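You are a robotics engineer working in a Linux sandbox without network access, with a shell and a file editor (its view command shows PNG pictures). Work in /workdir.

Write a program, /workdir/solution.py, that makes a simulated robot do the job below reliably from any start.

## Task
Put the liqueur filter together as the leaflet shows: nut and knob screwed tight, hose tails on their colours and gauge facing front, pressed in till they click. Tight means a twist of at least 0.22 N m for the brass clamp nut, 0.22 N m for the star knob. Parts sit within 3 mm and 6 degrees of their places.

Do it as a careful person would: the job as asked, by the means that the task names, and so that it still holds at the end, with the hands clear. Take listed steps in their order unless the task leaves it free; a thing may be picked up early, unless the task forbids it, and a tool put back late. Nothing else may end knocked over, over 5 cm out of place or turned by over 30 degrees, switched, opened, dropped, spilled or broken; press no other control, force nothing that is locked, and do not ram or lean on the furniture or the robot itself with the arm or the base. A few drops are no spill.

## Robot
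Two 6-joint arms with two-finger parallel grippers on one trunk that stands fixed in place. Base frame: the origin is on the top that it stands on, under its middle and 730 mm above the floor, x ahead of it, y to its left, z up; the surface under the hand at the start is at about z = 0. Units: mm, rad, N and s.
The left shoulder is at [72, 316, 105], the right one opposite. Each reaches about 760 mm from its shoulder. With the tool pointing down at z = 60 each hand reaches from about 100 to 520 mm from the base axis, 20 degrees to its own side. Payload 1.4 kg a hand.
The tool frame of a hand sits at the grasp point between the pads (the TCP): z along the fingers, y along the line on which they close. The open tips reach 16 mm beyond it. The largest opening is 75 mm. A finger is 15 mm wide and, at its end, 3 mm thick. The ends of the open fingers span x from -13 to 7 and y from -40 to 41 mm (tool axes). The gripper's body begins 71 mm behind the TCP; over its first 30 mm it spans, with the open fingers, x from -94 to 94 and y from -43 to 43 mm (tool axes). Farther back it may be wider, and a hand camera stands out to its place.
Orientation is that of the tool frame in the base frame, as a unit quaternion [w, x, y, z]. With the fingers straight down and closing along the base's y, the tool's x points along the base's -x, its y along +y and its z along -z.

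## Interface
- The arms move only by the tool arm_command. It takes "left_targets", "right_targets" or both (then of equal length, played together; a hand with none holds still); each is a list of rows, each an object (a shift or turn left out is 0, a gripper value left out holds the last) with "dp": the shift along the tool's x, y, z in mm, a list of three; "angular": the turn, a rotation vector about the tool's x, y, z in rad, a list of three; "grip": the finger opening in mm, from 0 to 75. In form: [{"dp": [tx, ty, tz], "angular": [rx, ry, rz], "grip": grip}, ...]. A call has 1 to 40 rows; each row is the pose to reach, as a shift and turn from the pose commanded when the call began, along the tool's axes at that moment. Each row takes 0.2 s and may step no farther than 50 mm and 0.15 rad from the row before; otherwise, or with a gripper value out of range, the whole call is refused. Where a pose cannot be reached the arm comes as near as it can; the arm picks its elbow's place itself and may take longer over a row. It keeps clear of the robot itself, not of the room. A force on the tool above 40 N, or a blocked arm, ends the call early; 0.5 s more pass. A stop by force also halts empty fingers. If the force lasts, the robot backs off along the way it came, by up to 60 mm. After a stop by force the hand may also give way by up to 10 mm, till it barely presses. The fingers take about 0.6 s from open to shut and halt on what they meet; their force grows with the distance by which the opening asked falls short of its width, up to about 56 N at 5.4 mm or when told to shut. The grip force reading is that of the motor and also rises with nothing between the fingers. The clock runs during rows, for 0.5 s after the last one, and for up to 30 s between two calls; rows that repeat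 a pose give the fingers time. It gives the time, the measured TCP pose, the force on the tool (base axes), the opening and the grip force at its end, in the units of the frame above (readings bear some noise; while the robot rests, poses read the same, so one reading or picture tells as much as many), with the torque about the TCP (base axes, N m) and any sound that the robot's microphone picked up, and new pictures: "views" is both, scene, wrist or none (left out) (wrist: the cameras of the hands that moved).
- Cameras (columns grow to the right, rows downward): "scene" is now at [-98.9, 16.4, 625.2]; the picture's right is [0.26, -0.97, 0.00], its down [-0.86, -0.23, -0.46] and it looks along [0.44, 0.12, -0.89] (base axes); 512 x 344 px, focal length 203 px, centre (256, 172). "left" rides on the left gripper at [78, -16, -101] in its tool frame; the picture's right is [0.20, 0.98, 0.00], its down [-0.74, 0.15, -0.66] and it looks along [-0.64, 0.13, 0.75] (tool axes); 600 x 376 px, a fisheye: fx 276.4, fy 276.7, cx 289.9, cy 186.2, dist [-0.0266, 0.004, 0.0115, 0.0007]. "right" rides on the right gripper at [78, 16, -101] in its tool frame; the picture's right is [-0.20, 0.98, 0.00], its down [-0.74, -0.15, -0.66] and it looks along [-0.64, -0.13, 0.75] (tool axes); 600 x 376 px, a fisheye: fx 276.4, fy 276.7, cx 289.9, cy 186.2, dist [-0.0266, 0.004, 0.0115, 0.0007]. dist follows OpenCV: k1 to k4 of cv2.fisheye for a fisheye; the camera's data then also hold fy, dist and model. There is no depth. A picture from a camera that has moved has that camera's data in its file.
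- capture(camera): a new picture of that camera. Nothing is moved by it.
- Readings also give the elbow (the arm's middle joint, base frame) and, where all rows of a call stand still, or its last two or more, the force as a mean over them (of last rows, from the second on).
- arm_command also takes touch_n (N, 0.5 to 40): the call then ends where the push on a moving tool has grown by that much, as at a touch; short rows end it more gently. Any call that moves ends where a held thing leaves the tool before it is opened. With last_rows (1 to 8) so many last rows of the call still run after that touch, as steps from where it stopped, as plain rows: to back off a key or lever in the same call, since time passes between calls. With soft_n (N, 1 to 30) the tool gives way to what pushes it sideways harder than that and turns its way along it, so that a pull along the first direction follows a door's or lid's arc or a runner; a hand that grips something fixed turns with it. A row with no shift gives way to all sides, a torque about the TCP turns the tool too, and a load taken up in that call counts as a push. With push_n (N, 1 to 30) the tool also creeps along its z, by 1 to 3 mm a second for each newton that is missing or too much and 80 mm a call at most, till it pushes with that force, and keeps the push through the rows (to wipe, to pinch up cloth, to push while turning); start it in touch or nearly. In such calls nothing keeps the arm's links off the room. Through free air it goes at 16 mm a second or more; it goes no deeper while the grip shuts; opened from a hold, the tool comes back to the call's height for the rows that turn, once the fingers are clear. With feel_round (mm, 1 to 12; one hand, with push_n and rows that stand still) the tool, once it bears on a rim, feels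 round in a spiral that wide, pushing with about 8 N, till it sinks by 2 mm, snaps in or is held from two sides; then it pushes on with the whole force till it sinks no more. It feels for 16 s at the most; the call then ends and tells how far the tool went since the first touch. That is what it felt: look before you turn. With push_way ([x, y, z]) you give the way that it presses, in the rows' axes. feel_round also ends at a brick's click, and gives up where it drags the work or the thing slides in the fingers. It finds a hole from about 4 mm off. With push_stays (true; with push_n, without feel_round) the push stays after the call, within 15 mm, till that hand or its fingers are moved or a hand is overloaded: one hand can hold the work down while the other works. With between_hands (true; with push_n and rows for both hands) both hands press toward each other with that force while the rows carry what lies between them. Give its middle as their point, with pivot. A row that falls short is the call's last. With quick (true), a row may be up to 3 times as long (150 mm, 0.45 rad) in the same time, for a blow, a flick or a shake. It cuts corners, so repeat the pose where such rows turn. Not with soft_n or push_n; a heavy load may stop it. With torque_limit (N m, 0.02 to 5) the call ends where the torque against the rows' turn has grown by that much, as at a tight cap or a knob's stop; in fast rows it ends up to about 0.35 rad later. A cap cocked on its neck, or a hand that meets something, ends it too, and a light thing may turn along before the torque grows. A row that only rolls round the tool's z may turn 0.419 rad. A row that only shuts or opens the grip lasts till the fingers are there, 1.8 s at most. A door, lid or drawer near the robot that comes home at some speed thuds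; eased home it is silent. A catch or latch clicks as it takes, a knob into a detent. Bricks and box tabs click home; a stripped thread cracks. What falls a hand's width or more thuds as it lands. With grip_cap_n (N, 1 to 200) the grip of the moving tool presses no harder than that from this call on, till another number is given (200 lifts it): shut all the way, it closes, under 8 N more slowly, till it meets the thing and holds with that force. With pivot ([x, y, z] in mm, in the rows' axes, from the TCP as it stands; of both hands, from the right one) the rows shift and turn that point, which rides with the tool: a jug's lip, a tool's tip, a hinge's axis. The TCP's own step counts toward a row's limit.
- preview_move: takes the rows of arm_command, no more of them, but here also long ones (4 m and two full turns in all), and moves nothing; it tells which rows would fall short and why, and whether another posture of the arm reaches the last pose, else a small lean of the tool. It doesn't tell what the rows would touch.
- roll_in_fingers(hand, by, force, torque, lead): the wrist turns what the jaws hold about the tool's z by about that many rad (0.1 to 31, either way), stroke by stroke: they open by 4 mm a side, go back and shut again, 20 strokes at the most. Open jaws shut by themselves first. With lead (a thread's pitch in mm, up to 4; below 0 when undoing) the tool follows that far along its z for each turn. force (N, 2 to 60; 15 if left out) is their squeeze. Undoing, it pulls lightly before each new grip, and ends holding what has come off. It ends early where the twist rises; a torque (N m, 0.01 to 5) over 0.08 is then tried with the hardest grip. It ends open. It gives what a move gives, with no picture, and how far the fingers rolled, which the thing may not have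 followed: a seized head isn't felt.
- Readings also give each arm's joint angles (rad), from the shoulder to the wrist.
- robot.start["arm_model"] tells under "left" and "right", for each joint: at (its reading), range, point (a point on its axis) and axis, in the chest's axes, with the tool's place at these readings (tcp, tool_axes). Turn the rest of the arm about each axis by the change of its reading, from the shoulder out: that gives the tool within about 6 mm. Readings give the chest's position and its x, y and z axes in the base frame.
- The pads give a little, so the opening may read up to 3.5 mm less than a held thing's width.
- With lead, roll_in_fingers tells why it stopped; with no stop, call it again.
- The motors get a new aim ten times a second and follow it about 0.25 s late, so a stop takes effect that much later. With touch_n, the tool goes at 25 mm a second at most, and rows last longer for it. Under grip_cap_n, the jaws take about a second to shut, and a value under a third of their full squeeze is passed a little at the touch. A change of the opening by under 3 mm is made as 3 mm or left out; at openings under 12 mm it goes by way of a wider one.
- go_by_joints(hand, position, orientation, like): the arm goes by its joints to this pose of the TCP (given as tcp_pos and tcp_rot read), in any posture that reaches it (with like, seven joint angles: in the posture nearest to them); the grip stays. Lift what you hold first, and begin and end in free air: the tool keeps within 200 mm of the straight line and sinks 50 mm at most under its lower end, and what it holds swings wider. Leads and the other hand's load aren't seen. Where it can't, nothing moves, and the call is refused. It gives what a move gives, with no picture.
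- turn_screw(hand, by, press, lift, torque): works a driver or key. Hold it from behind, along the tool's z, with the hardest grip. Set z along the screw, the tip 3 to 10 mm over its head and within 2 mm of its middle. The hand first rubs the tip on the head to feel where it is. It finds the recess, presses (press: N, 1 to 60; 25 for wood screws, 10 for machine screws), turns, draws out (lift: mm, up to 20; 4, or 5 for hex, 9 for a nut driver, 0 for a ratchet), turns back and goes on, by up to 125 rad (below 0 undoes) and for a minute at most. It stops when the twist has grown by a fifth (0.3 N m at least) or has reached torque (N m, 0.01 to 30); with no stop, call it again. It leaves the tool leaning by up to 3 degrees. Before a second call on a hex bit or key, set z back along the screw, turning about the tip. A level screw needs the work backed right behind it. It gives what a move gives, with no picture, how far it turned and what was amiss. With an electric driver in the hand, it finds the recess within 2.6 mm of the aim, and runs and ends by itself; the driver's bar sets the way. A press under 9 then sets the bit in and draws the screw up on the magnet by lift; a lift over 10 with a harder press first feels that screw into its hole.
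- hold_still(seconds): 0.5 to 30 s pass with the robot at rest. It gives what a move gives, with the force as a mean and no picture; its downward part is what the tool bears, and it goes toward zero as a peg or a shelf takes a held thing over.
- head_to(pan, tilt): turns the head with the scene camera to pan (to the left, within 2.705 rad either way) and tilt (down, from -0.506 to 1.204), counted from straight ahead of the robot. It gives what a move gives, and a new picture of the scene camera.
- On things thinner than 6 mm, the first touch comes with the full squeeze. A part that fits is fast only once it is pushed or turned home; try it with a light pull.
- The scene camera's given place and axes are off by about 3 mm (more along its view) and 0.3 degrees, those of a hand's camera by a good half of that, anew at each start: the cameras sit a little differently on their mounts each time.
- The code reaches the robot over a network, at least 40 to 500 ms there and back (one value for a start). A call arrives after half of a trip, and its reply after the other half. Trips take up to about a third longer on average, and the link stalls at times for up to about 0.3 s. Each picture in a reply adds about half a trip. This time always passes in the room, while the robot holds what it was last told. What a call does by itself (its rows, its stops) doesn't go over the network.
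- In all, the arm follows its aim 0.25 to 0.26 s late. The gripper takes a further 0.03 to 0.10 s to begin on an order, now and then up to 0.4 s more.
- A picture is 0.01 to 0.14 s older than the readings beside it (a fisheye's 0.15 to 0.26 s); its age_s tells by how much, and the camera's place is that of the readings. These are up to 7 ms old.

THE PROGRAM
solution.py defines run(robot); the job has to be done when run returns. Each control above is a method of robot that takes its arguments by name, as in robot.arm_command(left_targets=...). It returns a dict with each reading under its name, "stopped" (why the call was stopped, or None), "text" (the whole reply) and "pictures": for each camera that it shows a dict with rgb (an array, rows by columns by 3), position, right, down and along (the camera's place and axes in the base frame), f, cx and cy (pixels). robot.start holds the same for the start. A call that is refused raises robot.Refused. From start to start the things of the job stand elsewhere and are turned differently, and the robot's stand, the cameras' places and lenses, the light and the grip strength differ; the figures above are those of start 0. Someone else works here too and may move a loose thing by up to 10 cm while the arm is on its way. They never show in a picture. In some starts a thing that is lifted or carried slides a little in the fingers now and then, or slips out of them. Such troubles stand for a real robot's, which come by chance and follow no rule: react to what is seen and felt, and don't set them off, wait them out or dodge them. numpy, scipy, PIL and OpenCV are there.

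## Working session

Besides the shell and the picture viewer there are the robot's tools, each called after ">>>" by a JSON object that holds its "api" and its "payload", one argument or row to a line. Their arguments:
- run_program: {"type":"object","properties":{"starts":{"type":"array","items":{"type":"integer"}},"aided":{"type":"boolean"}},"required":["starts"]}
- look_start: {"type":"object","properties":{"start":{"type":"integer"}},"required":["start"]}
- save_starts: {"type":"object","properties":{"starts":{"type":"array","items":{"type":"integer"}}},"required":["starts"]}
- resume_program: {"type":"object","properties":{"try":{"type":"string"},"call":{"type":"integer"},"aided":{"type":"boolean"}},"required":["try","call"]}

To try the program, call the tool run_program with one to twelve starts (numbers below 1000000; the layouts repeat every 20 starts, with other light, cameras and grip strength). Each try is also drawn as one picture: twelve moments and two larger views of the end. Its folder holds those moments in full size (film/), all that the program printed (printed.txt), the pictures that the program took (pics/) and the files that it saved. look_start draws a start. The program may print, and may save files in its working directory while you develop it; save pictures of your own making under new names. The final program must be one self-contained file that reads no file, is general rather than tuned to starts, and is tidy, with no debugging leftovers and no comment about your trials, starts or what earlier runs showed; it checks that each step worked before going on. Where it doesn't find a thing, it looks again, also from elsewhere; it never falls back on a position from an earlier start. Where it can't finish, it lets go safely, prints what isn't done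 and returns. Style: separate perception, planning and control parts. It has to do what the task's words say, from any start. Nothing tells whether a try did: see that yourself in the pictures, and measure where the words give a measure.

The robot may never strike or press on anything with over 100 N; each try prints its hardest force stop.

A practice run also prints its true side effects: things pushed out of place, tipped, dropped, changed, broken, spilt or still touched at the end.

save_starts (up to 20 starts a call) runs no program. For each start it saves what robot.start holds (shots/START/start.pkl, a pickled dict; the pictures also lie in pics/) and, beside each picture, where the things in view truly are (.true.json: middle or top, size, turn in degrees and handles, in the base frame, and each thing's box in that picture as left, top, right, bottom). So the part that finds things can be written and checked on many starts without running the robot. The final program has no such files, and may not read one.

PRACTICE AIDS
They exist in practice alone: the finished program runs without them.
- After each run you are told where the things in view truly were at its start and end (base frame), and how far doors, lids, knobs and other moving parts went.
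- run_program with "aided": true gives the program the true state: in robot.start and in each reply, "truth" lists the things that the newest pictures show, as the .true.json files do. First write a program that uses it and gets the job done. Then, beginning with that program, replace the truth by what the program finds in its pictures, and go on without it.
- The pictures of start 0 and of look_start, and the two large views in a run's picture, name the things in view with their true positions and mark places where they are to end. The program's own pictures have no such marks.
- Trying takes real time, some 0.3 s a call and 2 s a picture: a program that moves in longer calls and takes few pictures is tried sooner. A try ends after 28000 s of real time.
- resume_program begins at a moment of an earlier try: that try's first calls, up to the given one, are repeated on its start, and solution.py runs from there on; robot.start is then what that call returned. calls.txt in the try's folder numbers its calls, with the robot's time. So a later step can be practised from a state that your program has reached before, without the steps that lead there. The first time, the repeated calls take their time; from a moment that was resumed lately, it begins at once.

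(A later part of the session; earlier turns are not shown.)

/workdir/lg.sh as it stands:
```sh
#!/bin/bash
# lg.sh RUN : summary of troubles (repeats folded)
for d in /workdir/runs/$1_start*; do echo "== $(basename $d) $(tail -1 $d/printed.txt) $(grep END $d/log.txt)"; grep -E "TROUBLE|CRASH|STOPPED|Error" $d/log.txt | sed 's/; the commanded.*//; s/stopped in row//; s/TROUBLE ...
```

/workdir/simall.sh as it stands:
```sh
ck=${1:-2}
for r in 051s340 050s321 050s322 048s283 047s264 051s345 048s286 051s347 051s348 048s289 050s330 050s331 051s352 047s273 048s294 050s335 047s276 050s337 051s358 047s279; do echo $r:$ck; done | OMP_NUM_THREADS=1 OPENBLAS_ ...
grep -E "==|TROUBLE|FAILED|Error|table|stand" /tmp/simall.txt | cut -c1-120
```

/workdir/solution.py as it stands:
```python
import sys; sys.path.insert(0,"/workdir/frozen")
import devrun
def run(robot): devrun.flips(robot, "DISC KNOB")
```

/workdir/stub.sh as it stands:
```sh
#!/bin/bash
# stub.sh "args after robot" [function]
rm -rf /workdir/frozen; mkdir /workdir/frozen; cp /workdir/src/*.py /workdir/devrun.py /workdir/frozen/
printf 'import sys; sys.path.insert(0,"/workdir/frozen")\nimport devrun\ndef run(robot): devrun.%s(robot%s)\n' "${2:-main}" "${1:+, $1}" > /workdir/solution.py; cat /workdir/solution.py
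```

```bash
cd /workdir && sed -n 375,730p src/d_planning.py
```

```text
    faced: bool = False
    bed: float = 0.0


@dataclass
class Placing:
    seat: Pose
    release: float
    cost: float


@dataclass
class Transfer:
    arm: object
    part: Part
    grasp: Grasp
    goal: Goal
    cost: float


def cheapest(options):
    return min((option for option in options if option), key=lambda option: option.cost, default=None)


def opened(width):
    """The opening at which a held part is let go."""
    return min(width + 12, 75)


def placing(space, held, width, goal):
    """The best way to bring a part, held at a pose in the tool frame, to its goal; or None."""
    arm, opening, options = space.arm, opened(width), []
    if goal.faced and face_on(held.inv(arm.mount.p)) < 0.35 - 0.07 * space.slack:
        return None
    for seat in goal.seats:
        at = space.world.base @ seat if goal.on_base else seat
        tool = at @ held.inv
        tools = [tool.shifted(UP * goal.entry), tool.shifted(UP * goal.drop)]
        tools += [tools[1].turned(spin(UP, -goal.twist), at.p)] * bool(goal.twist)
        postures = [space.joints(pose) for pose in tools]
        if all(q is not None for q in postures):
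            give = arm.give(postures[1], -UP * goal.force * (1 - 0.3 * space.slack))
            if not goal.force or arm.room(postures[1] + give) > 0 and space.self_gap(postures[1] + give, width) > 0:
                cost = max(posture_cost(arm, q) for q in postures) + (norm(give) / 0.21) ** 2
                options.append((cost, seat, tool, postures[0]))
    best = None
    for cost, seat, tool, above in sorted(options, key=lambda option: option[0]):
        if best and cost > best.cost:
            break
        release, least = None, space.gap(above, opening)
        for z in np.linspace(goal.drop, 0, int(goal.drop / 3) + 1):
            lowered = tool.shifted(UP * z)
            q = space.joints(lowered)
            reached = q is not None and space.over_floor(lowered, opening, goal.bed) >= space.floor_margin
            gap = space.gap(q, opening) if reached else -99
            if gap < space.margin:
                break
            release, least = z, min(least, gap) if release is None else least
        if release is not None and least > space.margin:
            best = cheapest([best, Placing(seat, release, cost + release / 25 + 3 * shortfall(least, 10))])
            if goal.drop and least > 6:
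                break
    return best


APPROACH = 62.0


class Planner:
    """Chooses the arm, the grasp and, if need be, a stop on the way for the next move of a part."""

    GOOD, STOP_COST = 5.0, 2.0

    def __init__(self, world, arms, shunned, slack=0.0):
        self.world, self.arms, self.shunned, self.slack = world, arms, shunned, slack
        self.spaces, self.placings, self.stands = {}, {}, {}

    def space(self, arm, without=None):
        if (arm, without) not in self.spaces:
            self.spaces[arm, without] = Space(self.world, arm, without, True, self.slack)
        return self.spaces[arm, without]

    def picks(self, arm, pose, choice):
        """The grasps with which an arm reaches a part at a pose, with their costs and postures."""
        space = self.space(arm)
        for grasp in choice:
            tool = pose @ grasp.tool
            shifts = (0 * UP, -tool.axis * APPROACH, UP * 25)
            postures = list(takewhile(lambda q: q is not None, (space.joints(tool.shifted(shift)) for shift in shifts)))
            if len(postures) == 3 and space.over_floor(tool, grasp.opening) > space.floor_margin:
                slant = min(abs(tool.R[2, 1]), abs(tool.R[2, 1] - grasp.tool.R[2, 1] * (pose.tilt < 10)))
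                cost = grasp.cost + max(posture_cost(arm, q) for q in postures) + 40 * slant ** 2
                cost += 2.5 * sum(other is arm and norm(tool.p - at.p) < 40 and norm(tool.minus(at)[3:]) < 0.4
                                  for other, at in self.shunned)
                yield cost + 0.02 * max(between(tool.axis, -UP) - 35, 0), grasp, postures

    def transfer(self, arm, part, goal, pose=None):
        """The cheapest way for an arm to take a part, where it is or at another pose, to a goal."""
        def key(grasp):
            return arm, goal, grasp.family

        choice = [grasp for grasp in grasps(part.kind)
                  if self.placings.get(key(grasp), True) and not (grasp.blind and goal.on_base)]
        picks = sorted(self.picks(arm, pose or self.world.grounded(part), choice), key=lambda pick: pick[0])
        space, best = self.space(arm, part if pose else None), None
        for cost, grasp, (low, high, _) in picks:
            if best and cost >= best.cost:
                break
            if key(grasp) not in self.placings:
                self.placings[key(grasp)] = placing(self.space(arm, part), grasp.held, grasp.width, goal)
            way = self.placings[key(grasp)]
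            if way and not (best and cost + way.cost >= best.cost):
                for opening in (grasp.opening, grasp.width + 9):
                    gap = min(space.gap(q, opening) for q in (low, (low + high) / 2, high))
                    if gap > space.margin:
                        total = cost + way.cost + 5 * shortfall(gap, 10) + (opening < grasp.opening)
                        best = cheapest([best, Transfer(arm, part, replace(grasp, opening=opening), goal, total)])
                    if gap > 4:
                        break
        return best

    def direct(self, part, goal, pose=None):
        return cheapest(self.transfer(arm, part, goal, pose) for arm in self.arms)

    def by_way_of(self, part, stops, pose=None):
        """The cheapest move of a part to one of some stops, each a goal with the cost of going on from it."""
        for stop, onward in stops:
            move = self.direct(part, stop, pose)
            if move:
                return replace(move, cost=move.cost + self.STOP_COST + onward)

    @staticmethod
    def ranked(goal, moves):
        """Groups a goal's seats, the best first, by the cost of the moves that go on from them."""
        options = sorted(((move.cost, seat) for move, seat in zip(moves, goal.seats) if move), key=lambda option: option[0])
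        counts = {sum(cost <= options[0][0] + more for cost, _ in options) for more in (0.7, 2, np.inf)} - {0}
        return [(replace(goal, seats=[seat for _, seat in options[:n]]), options[n - 1][0]) for n in sorted(counts)]

    def onward(self, part, goal, pose=None):
        """The cheapest move of a part to its goal or, for a fitting, into any free port for a better grasp."""
        best = self.direct(part, goal, pose)
        if part.kind in FITTINGS and not (best and best.cost < self.GOOD):
            if part not in self.stands:
                stand = stand_goal(self.world, part)
                direct = lru_cache(lambda *seat: self.direct(part, goal, self.world.base @ Pose(seat[:3], spin(UP, seat[3]))))
                moves = [direct(*seat.p, seat.yaw * (not part.kind.round)) for seat in stand.seats]
                self.stands[part] = self.ranked(stand, moves)
            best = cheapest([best, self.by_way_of(part, self.stands[part], pose)])
        return best

    def relay(self, part, goal):
        """A move of a part to a place on the table from where it can go on.

        A part that has fallen over may need several such stops, which are worked out from the last one back.
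        """
        onward, tilt = partial(self.onward, part, goal), part.pose.tilt
        for lies in [part.kind.lies, [SIDEWAYS], [SIDEWAYS @ SIDEWAYS]][:1 + (tilt > 45) + (tilt > 135)]:
            table = Goal(table_seats(self.world, self.arms, part, lies), 30, on_base=False)
            onward = partial(self.by_way_of, part, self.ranked(table, map(onward, table.seats)))
            move = onward()
            if move:
                return move

    def next_move(self, parts, goal):
        """The next move of one of some parts toward a goal, or None."""
        best = cheapest(self.onward(part, goal) for part in parts)
        if not best or best.cost > 2.5 * self.GOOD:
            best = cheapest([best, self.relay(best.part if best else parts[0], goal)])
        return best


def table_seats(world, arms, part, lies, spots=5):
    """Poses in which a part, turned in one of some ways, can be laid on free places of the bare table."""
    things = world.things(part) + world.fixtures + world.boards
    tree = cKDTree(np.vstack([pose(shape.skin) for shape, pose in things] + [circle(100), circle(60)])[:, :2])
    places = np.mgrid[110:440:10, -360:500:10].reshape(2, -1).T.astype(float)
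    room = tree.query(places)[0] - np.linalg.norm(part.kind.shape.hull - part.kind.shape.ball[0], axis=1).mean()
    reaches = np.sort([np.linalg.norm(places - arm.chain.foot[:2], axis=1) for arm in arms], axis=0)
    costs = ((reaches[0] - 310) / 100) ** 2 + (np.maximum(reaches[-1] - 420, 0) / 200) ** 2 - np.minimum(room, 70) / 25
    chosen = []
    for i in np.argsort(costs):
        if len(chosen) < spots and room[i] > 22 and world.within(places[i], 80):
            chosen += [places[i]] * all(norm(places[i] - other) > 70 for other in chosen)
    seats = []
    for place, yaw, lie in product(chosen, range(0, 360, 20), lies):
        R = spin(UP, yaw) @ lie
        middle = R @ part.kind.shape.ball[0]
        seats.append(Pose((*place - middle[:2], -(part.kind.shape.hull @ R[2]).min()), R))
    return seats


STACK = (DISC, PAD, DISC, PAD, DISC, PAD, DISC)
STACK_HEIGHTS = BOSS_TOP + np.r_[0, np.cumsum([10 if kind is DISC else 4 for kind in STACK])]
NUT_SEAT, BOWL_SEAT, KNOB_SEAT, THREAD_TRAVEL = STACK_HEIGHTS[-1], DECK + 5, DECK + 110, 8.0
LEDGES = {DISC: SLEEVE_TOP, PAD: SLEEVE_TOP, BOWL: ROD_TOP - 85}
YAWS = range(0, 360, 15)


def rod_goal(height, drop, twist=0.0):
    """The goal of a part that goes down over the rod."""
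    return Goal(upright(height, YAWS), ROD_TOP + 9 - height, drop, twist)


def stack_goal(kind, height):
    """The goal of a disc or a pad: on the sleeve, with room for the fingertips over the stack."""
    return replace(rod_goal(max(height + (3.7 if kind is PAD else 1), SLEEVE_TOP - 5), 0), bed=height)


def port_goal(kind):
    """The goal of a fitting. Only the gauge has a front."""
    seats = [Pose(PORTS[kind.name], spin(UP, yaw)) for yaw in YAWS]
    return Goal(seats if kind.round else seats[:1], 24, force=28, faced=not kind.round)


def stand_goal(world, part):
    """The goal of a fitting that is only to be stood loosely in any free port."""
    others = [other.pose.p for other in world.parts if other is not part]
    ports = [port for port in PORTS.values() if all(norm(other - world.base(port)) > 25 for other in others)]
    return Goal([Pose(port, spin(UP, yaw)) for port in ports for yaw in YAWS], 24, 6)


@dataclass
class Strokes:
    """How a hand turns something about the upright through a point: the sweep of its azimuth in degrees."""

    arm: object
    point: np.ndarray
    depth: float
    pitch: float
    sweep: float = 0.0
    cost: float = 0.0

    def tool(self, angle, lift=0.0, lean=0.0):
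        R = hand_turn(heading(self.point - self.arm.chain.foot) + angle, self.pitch + lean)
        return Pose(self.point + UP * lift - R[:, 2] * self.depth, R)

    @property
    def angle(self):
        return wrap(heading(self.arm.pose.R[:, 1]) - 90 - heading(self.point - self.arm.chain.foot))

    def arc(self, end, sink=0.0):
        """Joint waypoints from where the tool is to an angle."""
        stops = np.linspace((self.angle, 0), (end, -sink), int(abs(end - self.angle) / 5) + 2)[1:]
        path = [self.arm.joints(self.tool(angle, lift), -0.04) for angle, lift in stops]
        if any(q is None for q in path):
            raise Trouble("a turn of the hand is out of reach")
        return path


def plan_strokes(world, arms, point, depth):
    """The strokes with the widest sweep and the least lean."""
    options = []
    for arm in arms:
        space = Space(world, arm, other_parked=True)
        for pitch in (0, 6, 12, 18, 24, 30):
            strokes = Strokes(arm, point, depth, pitch)
            for sweep in range(10, 91, 10):
                postures = [arm.joints(strokes.tool(angle), 0.03) for angle in (0, sweep, -sweep)]
                if any(q is None or space.self_gap(q, 58) < 8 for q in postures):
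                    break
                strokes.sweep = sweep
                strokes.cost = 90 / sweep + pitch / 8 + posture_cost(arm, postures[0])
            options.append(strokes if strokes.sweep >= 20 else None)
    if not cheapest(options):
        raise Trouble("no hand can turn anything on the rod")
    return cheapest(options)


def footprint_gaps(base, points):
    """How far points are from the base's foot; negative under it."""
    beyond = np.abs(base.inv(points)[:, :2]) - (115, 65)
    return np.linalg.norm(np.maximum(beyond, 0), axis=1) + np.minimum(beyond.max(1), 0)


def spot_cost(arms, base):
    """What speaks against assembling the filter with the base at a pose."""
    def outside(value, low, high):
        return max(low - value, value - high, 0) / 20

    near, far = sorted(norm(base.p - arm.chain.foot) for arm in arms)
    ports = [flat(base(port)) for port in PORTS.values()]
    reach = sum(min(outside(norm(port - arm.chain.foot), 210, 350) for arm in arms) ** 2 for port in ports) / 2
    cramped = sum(outside(norm(port), 120, np.inf) ** 2 for port in ports) * 3
    return outside(near, 245, 295) ** 2 + 0.03 * outside(far, 0, 420) ** 2 + reach + cramped


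def pressable(world, arms, base):
    """Whether the hands could press in all the fittings if the filter stood at a pose."""
    ahead = copy(world)
    ahead.base = base
    ahead.parts = [Part(kind, base @ Pose(UP * height), True) for kind, height in ((BOWL, BOWL_SEAT), (KNOB, KNOB_SEAT))]
    spaces = [Space(ahead, arm, other_parked=True) for arm in arms]
    for kind in FITTINGS:
        choice = {grasp.family: grasp for grasp in grasps(kind) if grasp.cost < 0.6}.values()
        if not any(placing(space, grasp.held, grasp.width, port_goal(kind)) for grasp in choice for space in spaces):
            return False
    return True


def base_shift(world, arms):
    """The base's next shift on a free way to the best spot, and how much better that spot is."""
    start = world.base
    parts = [part.pose(part.kind.shape.hull) for part in world.parts if not part.mounted]
    points = np.vstack(parts + [pose(shape.points) for shape, pose in world.boards + world.fixtures] + [circle(50)])
    least = np.minimum(footprint_gaps(start, points) - 4, 18)

    @lru_cache(maxsize=None)
    def clear(x, y):
        return (footprint_gaps(start.shifted((x, y, 0)), points) >= least).all()

    def passable(a, b):
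        return all(clear(*np.round(point / 5) * 5) for point in np.linspace(a, b, int(norm(b - a) / 10) + 2))

    def cost(spot):
        return spot_cost(arms, spot) + sum(6 * shortfall(footprint_gaps(spot, part).min(), 55) for part in parts)

    shifts = np.mgrid[-280:60:10, -200:201:10].reshape(2, -1).T.astype(float)
    costs = vec(*[cost(start.shifted((*shift, 0))) + norm(shift) / 200 for shift in shifts])
    present = cost(start) + 20 * (not pressable(world, arms, start))
    for shift in shifts[np.argsort(costs)][:np.sum(costs < present)]:
        spot = start.shifted((*shift, 0))
        bends = (shift, shift * [1, 0], shift * [0.7, 0], shift * [0, 1]) if clear(*shift) else ()
        bend = next((bend for bend in bends if passable(0 * shift, bend) and passable(bend, shift)), None)
        if bend is not None and pressable(world, arms, spot):
            return vec(*(bend if norm(bend) > 20 else shift), 0), present - cost(spot)
    return np.zeros(3), 0.0


SLEEVE_POINT = vec(-4, 0, -4)


def sleeve_hold(spot, R):
    """The tool's pose that has the base's sleeve deep between the pads."""
    return Pose(spot + UP * 86 - R @ SLEEVE_POINT, R)


def haul_grip(world, arms, spot):
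    """The arm, if there is one, and the tool's axes for sliding the base to a spot, with the pull along the pads."""
    options, way = [], unit(spot - world.base.p)
    for arm in arms:
        space = Space(world, arm, other_parked=True)
        for azimuth in range(-120, 121, 10):
            R = hand_turn(azimuth, 46)
            tools = [sleeve_hold(p, R) for p in (world.base.p, (world.base.p + spot) / 2, spot + way * 35)]
            postures = [arm.joints(tool, 0.2) for tool in (tools[0].shifted(-R[:, 2] * 80), *tools)]
            if all(q is not None for q in postures) and min(space.gap(q, 50) for q in postures[:2]) > 3:
                cost = max(posture_cost(arm, q) for q in postures) + (R[:, 1] @ way) ** 2 + 2 * max(R[:, 2] @ way, 0)
                options.append((cost + 4 * shortfall(min(space.self_gap(q, 16) for q in postures), 25), arm, R))
    return min(options, key=lambda option: option[0], default=(0, None, None))[1:]
```

```bash
cd /workdir && time ./simall.sh 2>&1 | tail -60
```

```text
== 050s321 27 s
plan gauge [ 216.1 -213.7   44.6] right 4.78 (-10, 90, 0, 0, (0.0), (0.0), (34.0)) 64 stand 
== 051s340 29 s
plan bowl [ 395.  -253.4   60.7] right 4.76 (20, 0, 0, 0, (0.0), (0.0), (95.0)) 52 table 
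plan gauge [ 214.8 -215.3   44.6] right 6.69 (10, 180, 0, 0, (0.0), (0.0), (34.0)) 40 stand 
== 048s283 23 s
plan blue tail [196.7  -7.8  13.3] right 10.66 (-52, 0, 0, 0, (0.0), (0.0), (28.0)) 20.50 stand 
== 050s322 33 s
plan drain disc [ 36.8 120.1   7.3] left 2.86 (0, 0, 0, 0, (0.0), (0.0), (8.5)) 75 table 
== 047s264 54 s
plan blue tail [ 286.5 -115.4    9. ] left 10.79 (-62, 0, 0, 0, (0.0), (0.0), (28.0)) 28 stand 
plan yellow tail [ 242.  -290.4   15.1] right 12.22 (62, 0, 0, 0, (0.0), (0.0), (11.0)) 44 stand 
== 051s345 49 s
plan gauge [ 219.3 -308.6   16.8] right 14.41 (-105, 270, -25, 0, (0.0), (0.0), (34.0)) 53.70 table 
plan gauge [ 270.  -100.     9.3] right 6.42 (-56, 270, 0, 0, (0.0), (0.0), (34.0)) 64 stand 
plan blue tail [ 279.6 -182.3   20.2] right 11.85 (-62, 0, 0, 0, (0.0), (0.0), (11.0)) 44 stand 
== 048s286 40 s
plan gauge [ 221.4 -204.    38.6] right 5.75 (20, 180, 0, 0, (0.0), (0.0), (34.0)) 40 stand 
plan blue tail [206.6 -12.3  11.4] right 10.66 (90, 0, 0, 90, (0.0), (0.0), (12.3)) 68 table 
plan blue tail [ 340.  -350.    11.9] right 6.27 (59, 0, 0, 0, (0.0), (0.0), (11.0)) 44 stand 
== 051s348 26 s
plan blue tail [ 245.4 -345.5   20. ] right 8.66 (62, 0, 0, 0, (0.0), (0.0), (11.0)) 44 stand 
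== 048s289 44 s
== 050s330 22 s
plan gauge [ 252.5 -312.4   44.6] right 5.45 (0, 180, 0, 0, (0.0), (0.0), (34.0)) 40 stand 
== 051s347 144 s
plan gauge [ 204.3 -431.1   20.9] right 10.27 (-90, 0, 0, 0, (0.0), (0.0), (34.0)) 40 table 
plan gauge [170.    0.   17.7] right 6.05 (-20, 0, 0, 0, (0.0), (0.0), (34.0)) 40 stand 
plan blue tail [ 259.  -242.7   13.7] right 11.18 (90, 0, 0, -90, (0.0), (0.0), (12.3)) 68 table 
plan blue tail [170.    0.   11.9] right 6.00 (-48, 0, 0, 0, (0.0), (0.0), (11.0)) 44 stand 
== 050s331 20 s
== 047s273 32 s
plan blue tail [ 256.2 -350.6   14.3] right 9.02 (105, 0, 0, 0, (0.0), (0.0), (11.0)) 44 table 
plan blue tail [160.  -40.   11.9] left 5.60 (-48, 0, 0, 0, (0.0), (0.0), (11.0)) 44 stand 
== 051s352 53 s
plan star knob [190.2 274.5  20.5] left 2.31 (-10, 45, 0, 0, (0.0), (0.0), (14.0)) 60 table 
plan gauge [ 230.4 -263.8   44.6] right 7.94 (28, 180, 0, 0, (0.0), (0.0), (34.0)) 40 stand 
== 048s294 16 s
== 050s335 19 s
== 047s276 33 s
plan blue tail [ 242.  -375.8   15.6] right 10.27 (90, 0, 0, 90, (0.0), (0.0), (12.3)) 68 table 
== 050s337 29 s
plan bowl [ 336.4 -258.3   62.9] right 8.23 (62, 0, 0, 0, (0.0), (0.0), (95.0)) 52 table 
plan gauge [ 188.2 -197.7   44.6] right 5.32 (20, 90, -15, 0, (0.0), (0.0), (34.0)) 64 stand 
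== 051s358 31 s
plan gauge [ 267.9 -401.7   44.6] right 4.68 (10, 90, -15, 0, (0.0), (0.0), (34.0)) 64 stand 
plan blue tail [ 277.9 -196.7   14.5] right 7.27 (62, 0, 0, 0, (0.0), (0.0), (11.0)) 44 stand 
== 047s279 65 s
TROUBLE stack drain disc 4 CRASH T ... ^^^^^^^^^^^^^^^^^^^^^^^
AttributeError: 'Sim' object has no attribute 'lost' x9
FAILED stack drain disc 4 
plan gauge [ 244.6 -264.2   14.1] right 9.85 (105, 270, 25, 0, (0.0), (0.0), (34.0)) 64 table 
plan gauge [ 110.  -100.     9.3] left 5.73 (-62, 90, 0, 0, (0.0), (0.0), (34.0)) 64 stand 
plan blue tail [215.8  -8.6  10.4] right 11.85 (-62, 0, 0, 0, (0.0), (0.0), (28.0)) 20.50 stand 
real	7m4.611s
user	13m17.686s
sys	0m1.201s
```

```bash
cd /workdir && python3 build.py && cp solution.py solution_058.py && wc solution.py && ./stub.sh
```

```text
2856 lines
  2855  17196 138902 solution.py
import sys; sys.path.insert(0,"/workdir/frozen")
import devrun
def run(robot): devrun.main(robot)
```

>>> {"api": "run_program", "payload": {
  "starts": [423,424,425,427,436,439],
  "aided": true
}}

```text
start 423: the program ran to its end; ended at 1591 s after 490 calls; force stops 0; side effects: none; picture: runs/058_start423/film.png
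truly, at the start (base frame, mm): filter base middle [292.0, 146.0, 81.0], turned 26.0 degrees; drain disc middle [367.0, 547.0, 13.0], turned 88.0 degrees; filter pad middle [292.0, 549.0, 18.0], turned 88.0 degrees; drain disc middle [364.0, 457.0, 13.0], turned 88.0 degrees; filter pad middle [289.0, 459.0, 18.0], turned 88.0 degrees; drain disc middle [362.0, 367.0, 13.0], turned 88.0 degrees; filter pad middle [287.0, 369.0, 18.0], turned 88.0 degrees; drain disc middle [21.0, 518.0, 5.0], turned 153.0 degrees; bowl seal middle [318.0, -55.0, 19.0], turned 95.0 degrees; filter bowl middle [414.0, -189.0, 60.0], turned 26.0 degrees; brass clamp nut middle [214.0, 461.0, 15.0], turned 88.0 degrees; star knob middle [196.0, 349.0, 21.0], turned 5.0 degrees; blue hose tail middle [192.0, -12.0, 20.0], turned -155.0 degrees; yellow hose tail middle [210.0, -128.0, 33.0], turned -85.0 degrees; pressure gauge middle [216.0, -197.0, 44.0], turned -85.0 degrees; disc board middle [289.0, 459.0, 11.0], turned -92.0 degrees
truly, at the end (base frame, mm): filter base middle [292.0, 146.0, 81.0], turned 26.0 degrees; drain disc middle [293.0, 146.0, 85.0], turned 22.0 degrees; filter pad middle [293.0, 147.0, 92.0], turned 3.0 degrees; drain disc middle [293.0, 145.0, 71.0], turned 22.0 degrees; drain disc middle [292.0, 146.0, 57.0], turned 27.0 degrees; filter pad middle [293.0, 146.0, 64.0], turned 30.0 degrees; drain disc middle [293.0, 145.0, 99.0], turned -22.0 degrees; bowl seal middle [292.0, 146.0, 42.0], turned 66.0 degrees; filter bowl middle [293.0, 146.0, 97.0], turned 69.0 degrees; brass clamp nut middle [292.0, 146.0, 111.0], turned -21.0 degrees; star knob middle [292.0, 146.0, 163.0], turned -107.0 degrees; blue hose tail middle [231.0, 90.0, 53.0], turned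 10.0 degrees; yellow hose tail middle [374.0, 159.0, 53.0], turned -91.0 degrees; pressure gauge middle [208.0, 136.0, 64.0], turned 26.0 degrees; disc board middle [289.0, 459.0, 11.0], turned -92.0 degrees; bowl board middle [294.0, -120.0, 10.0], turned -85.0 degrees
done cpu 142

start 424: the program ran to its end; ended at 1643 s after 474 calls; force stops 0; side effects: none; picture: runs/058_start424/film.png
truly, at the start (base frame, mm): filter base middle [358.0, 9.0, 81.0], turned -172.0 degrees; drain disc middle [409.0, 407.0, 13.0], turned 90.0 degrees; filter pad middle [325.0, 381.0, 18.0], turned 91.0 degrees; drain disc middle [402.0, 292.0, 13.0], turned 91.0 degrees; filter pad middle [327.0, 291.0, 18.0], turned 91.0 degrees; drain disc middle [404.0, 202.0, 13.0], turned 91.0 degrees; filter pad middle [329.0, 201.0, 18.0], turned 91.0 degrees; drain disc middle [224.0, 403.0, 13.0], turned 9.0 degrees; bowl seal middle [383.0, -218.0, 19.0], turned 90.0 degrees; filter bowl middle [370.0, -423.0, 59.0], turned 177.0 degrees; brass clamp nut middle [252.0, 289.0, 15.0], turned 91.0 degrees; star knob middle [246.0, 168.0, 21.0], turned -154.0 degrees; blue hose tail middle [284.0, -115.0, 12.0], turned -121.0 degrees; yellow hose tail middle [241.0, -289.0, 20.0], turned 0.0 degrees; pressure gauge middle [268.0, -351.0, 44.0], turned -90.0 degrees; disc board middle [327.0, 291.0, 11.0], turned -89.0 degrees
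truly, at the end (base frame, mm): filter base middle [208.0, 23.0, 81.0], turned -170.0 degrees; drain disc middle [208.0, 22.0, 85.0], turned 6.0 degrees; filter pad middle [208.0, 23.0, 64.0], turned 11.0 degrees; drain disc middle [208.0, 22.0, 71.0], turned 26.0 degrees; filter pad middle [208.0, 23.0, 78.0], turned 27.0 degrees; drain disc middle [209.0, 22.0, 57.0], turned 45.0 degrees; filter pad middle [208.0, 22.0, 92.0], turned 47.0 degrees; drain disc middle [209.0, 22.0, 99.0], turned -116.0 degrees; bowl seal middle [209.0, 23.0, 43.0], turned 98.0 degrees; filter bowl middle [370.0, -423.0, 59.0], turned 177.0 degrees; brass clamp nut middle [252.0, 289.0, 15.0], turned 91.0 degrees; star knob middle [246.0, 168.0, 21.0], turned -154.0 degrees; blue hose tail middle [284.0, -115.0, 12.0], turned -121.0 degrees; yellow hose tail middle [241.0, -289.0, 20.0], turned 0.0 degrees; pressure gauge middle [268.0, -351.0, 44.0], turned -90.0 degrees; disc board middle [327.0, 291.0, 11.0], turned -89.0 degrees
CUT cpu 152

start 425: the program ran to its end; ended at 2378 s after 633 calls; force stops 0; side effects: none; picture: runs/058_start425/film.png
truly, at the start (base frame, mm): filter base middle [407.0, -4.0, 81.0], turned 78.0 degrees; drain disc middle [401.0, 379.0, 13.0], turned 90.0 degrees; filter pad middle [326.0, 379.0, 18.0], turned 90.0 degrees; drain disc middle [401.0, 289.0, 13.0], turned 90.0 degrees; filter pad middle [326.0, 289.0, 18.0], turned 90.0 degrees; drain disc middle [412.0, 208.0, 13.0], turned -55.0 degrees; filter pad middle [326.0, 199.0, 18.0], turned 90.0 degrees; drain disc middle [213.0, 402.0, 12.0], turned -79.0 degrees; bowl seal middle [392.0, -238.0, 19.0], turned 86.0 degrees; filter bowl middle [446.0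, -406.0, 60.0], turned -98.0 degrees; brass clamp nut middle [251.0, 289.0, 15.0], turned 90.0 degrees; star knob middle [244.0, 167.0, 21.0], turned 161.0 degrees; blue hose tail middle [274.0, -173.0, 20.0], turned 33.0 degrees; yellow hose tail middle [272.0, -292.0, 33.0], turned -94.0 degrees; pressure gauge middle [219.0, -306.0, 17.0], turned 22.0 degrees; bowl board middle [357.0, -298.0, 10.0], turned -94.0 degrees
truly, at the end (base frame, mm): filter base middle [165.0, -7.0, 81.0], turned 76.0 degrees; drain disc middle [164.0, -7.0, 85.0], turned -9.0 degrees; filter pad middle [166.0, -7.0, 78.0], turned -8.0 degrees; drain disc middle [165.0, -6.0, 71.0], turned 14.0 degrees; filter pad middle [165.0, -7.0, 64.0], turned 15.0 degrees; drain disc middle [166.0, -7.0, 57.0], turned -116.0 degrees; filter pad middle [164.0, -6.0, 92.0], turned 29.0 degrees; drain disc middle [165.0, -6.0, 99.0], turned -28.0 degrees; bowl seal middle [165.0, -8.0, 42.0], turned 162.0 degrees; filter bowl middle [166.0, -7.0, 97.0], turned -6.0 degrees; brass clamp nut middle [165.0, -7.0, 111.0], turned -23.0 degrees; star knob middle [165.0, -7.0, 163.0], turned 155.0 degrees; blue hose tail middle [169.0, -91.0, 54.0], turned -163.0 degrees; yellow hose tail middle [208.0, 64.0, 53.0], turned -19.0 degrees; pressure gauge middle [118.0, -78.0, 64.0], turned 76.0 degrees; bowl board middle [357.0, -298.0, 10.0], turned -94.0 degrees
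done cpu 579

start 427: the program ran to its end; ended at 1958 s after 463 calls; force stops 0; side effects: none; picture: runs/058_start427/film.png
truly, at the start (base frame, mm): filter base middle [354.0, -78.0, 81.0], turned -91.0 degrees; drain disc middle [404.0, 320.0, 13.0], turned 87.0 degrees; filter pad middle [326.0, 279.0, 18.0], turned 90.0 degrees; drain disc middle [401.0, 189.0, 13.0], turned 90.0 degrees; filter pad middle [326.0, 189.0, 18.0], turned 90.0 degrees; drain disc middle [401.0, 99.0, 13.0], turned 90.0 degrees; filter pad middle [326.0, 99.0, 18.0], turned 90.0 degrees; drain disc middle [83.0, 155.0, 5.0], turned 173.0 degrees; bowl seal middle [385.0, -334.0, 19.0], turned 85.0 degrees; filter bowl middle [462.0, -463.0, 60.0], turned -1.0 degrees; brass clamp nut middle [256.0, 161.0, 15.0], turned -136.0 degrees; star knob middle [251.0, 99.0, 21.0], turned 90.0 degrees; blue hose tail middle [261.0, -241.0, 12.0], turned 127.0 degrees; yellow hose tail middle [264.0, -386.0, 33.0], turned -95.0 degrees; pressure gauge middle [204.0, -430.0, 20.0], turned -5.0 degrees; bowl board middle [349.0, -393.0, 10.0], turned -95.0 degrees
truly, at the end (base frame, mm): filter base middle [257.0, -89.0, 81.0], turned -92.0 degrees; drain disc middle [256.0, -90.0, 85.0], turned 22.0 degrees; filter pad middle [257.0, -89.0, 78.0], turned 27.0 degrees; drain disc middle [257.0, -89.0, 57.0], turned 44.0 degrees; filter pad middle [256.0, -89.0, 92.0], turned 31.0 degrees; drain disc middle [258.0, -89.0, 71.0], turned 55.0 degrees; filter pad middle [258.0, -90.0, 64.0], turned 87.0 degrees; drain disc middle [257.0, -90.0, 99.0], turned 23.0 degrees; bowl seal middle [256.0, -90.0, 42.0], turned 158.0 degrees; filter bowl middle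 [257.0, -89.0, 97.0], turned 18.0 degrees; brass clamp nut middle [257.0, -89.0, 111.0], turned -178.0 degrees; star knob middle [257.0, -89.0, 163.0], turned 106.0 degrees; blue hose tail middle [261.0, -241.0, 12.0], turned 127.0 degrees; yellow hose tail middle [264.0, -386.0, 33.0], turned -95.0 degrees; pressure gauge middle [359.0, -58.0, 34.0], turned 125.0 degrees; bowl board middle [349.0, -393.0, 10.0], turned -95.0 degrees
CUT cpu 378

start 436: the program ran to its end; ended at 1668 s after 496 calls; force stops 0; side effects: none; picture: runs/058_start436/film.png
truly, at the start (base frame, mm): filter base middle [342.0, -195.0, 81.0], turned 45.0 degrees; drain disc middle [346.0, 286.0, 5.0], turned -49.0 degrees; filter pad middle [337.0, 194.0, 18.0], turned 90.0 degrees; drain disc middle [411.0, 104.0, 13.0], turned 90.0 degrees; filter pad middle [336.0, 104.0, 18.0], turned 90.0 degrees; drain disc middle [411.0, 14.0, 13.0], turned 90.0 degrees; filter pad middle [336.0, 14.0, 18.0], turned 90.0 degrees; drain disc middle [120.0, 64.0, 5.0], turned 171.0 degrees; bowl seal middle [361.0, -425.0, 19.0], turned 92.0 degrees; filter bowl middle [406.0, -599.0, 60.0], turned 41.0 degrees; brass clamp nut middle [261.0, 104.0, 15.0], turned 90.0 degrees; star knob middle [261.0, 14.0, 21.0], turned 90.0 degrees; blue hose tail middle [242.0, -375.0, 20.0], turned 0.0 degrees; yellow hose tail middle [248.0, -492.0, 33.0], turned -88.0 degrees; pressure gauge middle [251.0, -562.0, 44.0], turned -88.0 degrees; filter leaflet middle [613.0, -250.0, 133.0], turned -93.0 degrees
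truly, at the end (base frame, mm): filter base middle [321.0, -195.0, 81.0], turned 44.0 degrees; drain disc middle [321.0, -194.0, 99.0], turned -134.0 degrees; filter pad middle [322.0, -194.0, 92.0], turned 32.0 degrees; drain disc middle [321.0, -195.0, 85.0], turned 56.0 degrees; filter pad middle [321.0, -195.0, 78.0], turned 71.0 degrees; drain disc middle [321.0, -195.0, 57.0], turned 73.0 degrees; filter pad middle [321.0, -194.0, 64.0], turned 57.0 degrees; drain disc middle [321.0, -194.0, 71.0], turned 94.0 degrees; bowl seal middle [320.0, -195.0, 42.0], turned 106.0 degrees; filter bowl middle [322.0, -195.0, 97.0], turned 115.0 degrees; brass clamp nut middle [321.0, -195.0, 111.0], turned 17.0 degrees; star knob middle [321.0, -195.0, 163.0], turned 80.0 degrees; blue hose tail middle [280.0, -267.0, 53.0], turned -31.0 degrees; yellow hose tail middle [395.0, -156.0, 53.0], turned -45.0 degrees; pressure gauge middle [244.0, -230.0, 64.0], turned 44.0 degrees; bowl board middle [333.0, -488.0, 10.0], turned -88.0 degrees
done cpu 152

start 439: the program ran to its end; ended at 1300 s after 356 calls; force stops 0; side effects: none; picture: runs/058_start439/film.png
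truly, at the start (base frame, mm): filter base middle [301.0, 168.0, 81.0], turned 1.0 degrees; drain disc middle [352.0, 539.0, 13.0], turned 92.0 degrees; filter pad middle [277.0, 536.0, 18.0], turned 92.0 degrees; drain disc middle [355.0, 449.0, 13.0], turned 92.0 degrees; filter pad middle [281.0, 446.0, 18.0], turned 92.0 degrees; drain disc middle [383.0, 336.0, 13.0], turned -2.0 degrees; filter pad middle [284.0, 356.0, 18.0], turned 92.0 degrees; drain disc middle [28.0, 513.0, 5.0], turned 134.0 degrees; bowl seal middle [333.0, -68.0, 19.0], turned 90.0 degrees; filter bowl middle [413.0, -268.0, 58.0], turned 32.0 degrees; brass clamp nut middle [206.0, 443.0, 15.0], turned 92.0 degrees; star knob middle [209.0, 353.0, 21.0], turned 92.0 degrees; blue hose tail middle [209.0, -14.0, 20.0], turned -29.0 degrees; yellow hose tail middle [218.0, -131.0, 33.0], turned -90.0 degrees; pressure gauge middle [245.0, -265.0, 16.0], turned -17.0 degrees; disc board middle [281.0, 446.0, 11.0], turned -88.0 degrees
truly, at the end (base frame, mm): filter base middle [257.0, 128.0, 81.0], turned 3.0 degrees; drain disc middle [258.0, 127.0, 85.0], turned 17.0 degrees; filter pad middle [258.0, 127.0, 92.0], turned 21.0 degrees; drain disc middle [258.0, 128.0, 57.0], turned 20.0 degrees; filter pad middle [257.0, 128.0, 64.0], turned 24.0 degrees; drain disc middle [257.0, 128.0, 71.0], turned -43.0 degrees; filter pad middle [258.0, 128.0, 78.0], turned 32.0 degrees; drain disc middle [258.0, 127.0, 99.0], turned -18.0 degrees; bowl seal middle [256.0, 127.0, 43.0], turned 104.0 degrees; filter bowl middle [413.0, -268.0, 58.0], turned 32.0 degrees; brass clamp nut middle [257.0, 128.0, 111.0], turned -25.0 degrees; star knob middle [209.0, 353.0, 21.0], turned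 92.0 degrees; blue hose tail middle [209.0, -14.0, 20.0], turned -29.0 degrees; yellow hose tail middle [218.0, -131.0, 33.0], turned -90.0 degrees; pressure gauge middle [245.0, -265.0, 16.0], turned -17.0 degrees; bowl board middle [303.0, -131.0, 10.0], turned -90.0 degrees
CUT cpu 127
```

```bash
cd /workdir && ./lg.sh 058 150 16
```

```text
== 058_start423 done cpu 142  1586 END t=1585.5
 595 put on the clamp nut the fingers missed the clamp nut
== 058_start424 CUT cpu 152 
 x5 954 put on the clamp nut the clamp nut is nowhere to be seen
== 058_start425 done cpu 579  2370 END t=2370.0
 1234 put on the bowl the base is not where it was
 1314 put on the bowl the rod does not show the bowl
 1751 press in the gauge no hand can take the gauge
 2103 press in the blue tail the blue tail has moved
== 058_start427 CUT cpu 378 
 1686 press in the gauge the gauge has moved
 1771 press in the gauge the port does not show the gauge
 1820 press in the gauge the camera does not find the gauge
 1913 press in the gauge the gauge has moved
 1957 press in the gauge the camera does not find the gauge
== 058_start436 done cpu 152  1662 END t=1662.4
== 058_start439 CUT cpu 127 
 x2 1123 put on the bowl the bowl has moved
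 x2 1153 put on the bowl the camera does not find the bowl
 1299 put on the bowl the bowl has moved
```

```bash
cd /workdir && grep -n -E "clamp nut|boards|changes|STEP (0|1|2|10) " runs/058_start424/log.txt | cut -c1-170 | head -70
```

```text
1:    6 STEP 0 find the parts t=6.4
6:   64 boards [[(0.56, 376, -280), (0.53, 328, 292), (0.35, 348, 616)], [(0.79, 352, -280), (0.35, 368, 620), (0.34, 352, 288)]]
21:   85 rate clamp nut [252.  294.7  13.8] 0 0.27 5
22:   85 found clamp nut []
53:   85 boards [[(0.83, 324, 288), (0.69, 372, -280), (0.53, 324, 360)], [(0.95, 348, -280), (0.6, 352, 288), (0.35, 504, -280)]]
54:   85 changes [] #20 #21 #22
55:  157 rate clamp nut [251.8 290.5  15.8] 1 0.28 3
56:  157 found clamp nut [] #23 #24 #25
57:  168 found clamp nut [] #26 #27 #28
58:  218 rate clamp nut [254.1 289.4  13.5] 8 0.00 1
59:  218 found clamp nut [] #29 #30 #31
60:  261 rate clamp nut [252.3 290.2  14.8] 1 0.34 2
61:  261 found clamp nut [(([251.9, 290. ,  15.5]), 0)]
62:  269 rate clamp nut [252.3 290.2  14.8] 1 0.18 4
63:  269 found clamp nut []
64:  269 STEP 1 draw the base near t=269.4
74:  310 STEP 2 lay in the seal t=310.1
238:  788 STEP 10 put on the clamp nut t=788.5
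239:  794 changes [] #125 #126 #127
240:  834 rate clamp nut [253.  290.9  14.5] 1 0.28 3
241:  834 found clamp nut [] #128 #129 #130
242:  851 found clamp nut [] #131 #132 #133
243:  902 rate clamp nut [254.7 290.   16.3] 11 0.00 1
244:  902 found clamp nut [] #134 #135 #136
245:  946 rate clamp nut [253.1 290.7  14. ] 1 0.34 2
246:  946 found clamp nut [(([252. , 290.4,  15.9]), 0)]
247:  954 rate clamp nut [253.1 290.7  14. ] 1 0.18 4
248:  954 found clamp nut []
249:  954 TROUBLE put on the clamp nut the clamp nut is nowhere to be seen
251:  963 changes [] #137 #138 #139
252: 1003 rate clamp nut [252.4 290.5  15.1] 1 0.28 3
253: 1003 found clamp nut [] #140 #141 #142
254: 1020 found clamp nut [] #143 #144 #145
255: 1070 rate clamp nut [255.3 289.5  16. ] 13 0.28 2
256: 1070 found clamp nut [] #146 #147 #148
257: 1114 rate clamp nut [252.1 290.6  15. ] 1 0.34 2
258: 1114 rate clamp nut [246.9 287.9  24.4] 31 0.30 2
259: 1114 found clamp nut [(([251.7, 290.4,  15.6]), 0)]
260: 1123 rate clamp nut [252.1 290.6  15. ] 1 0.18 4
261: 1123 rate clamp nut [246.9 287.9  24.4] 31 0.16 4
262: 1123 found clamp nut []
263: 1123 TROUBLE put on the clamp nut the clamp nut is nowhere to be seen
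265: 1132 changes [] #149 #150 #151
266: 1172 rate clamp nut [253.9 291.   16. ] 0 0.28 3
267: 1172 found clamp nut [] #152 #153 #154
268: 1188 found clamp nut [] #155 #156 #157
269: 1239 rate clamp nut [254.5 289.5  11.7] 7 0.00 1
270: 1239 found clamp nut [] #158 #159 #160
271: 1283 rate clamp nut [252.5 290.4  14.5] 1 0.35 2
272: 1283 found clamp nut [(([252. , 290.3,  15.5]), 0)]
273: 1292 rate clamp nut [252.5 290.4  14.5] 1 0.18 4
274: 1292 found clamp nut []
275: 1292 TROUBLE put on the clamp nut the clamp nut is nowhere to be seen
277: 1301 changes [([ 83.7, 574.3,  20. ])] #161 #162
278: 1306 found clamp nut [] #163 #164 #165
279: 1348 rate clamp nut [254.  290.9  14.4] 1 0.28 3
280: 1348 found clamp nut [] #166 #167 #168
281: 1366 found clamp nut [] #169 #170 #171
282: 1417 rate clamp nut [254.3 289.   10.5] 9 0.00 1
283: 1417 found clamp nut [] #172 #173 #174
284: 1462 rate clamp nut [252.9 290.7  13.6] 1 0.34 2
285: 1462 found clamp nut [(([251.9, 290.4,  15.2]), 0)]
286: 1472 rate clamp nut [252.9 290.7  13.6] 1 0.18 4
287: 1472 found clamp nut []
288: 1472 TROUBLE put on the clamp nut the clamp nut is nowhere to be seen
290: 1483 changes [] #175 #176 #177
291: 1523 rate clamp nut [252.3 290.6  15.7] 1 0.28 3
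292: 1523 found clamp nut [] #178 #179 #180
293: 1540 found clamp nut [] #181 #182 #183
294: 1590 rate clamp nut [254.  289.8  13.9] 6 0.00 1
```

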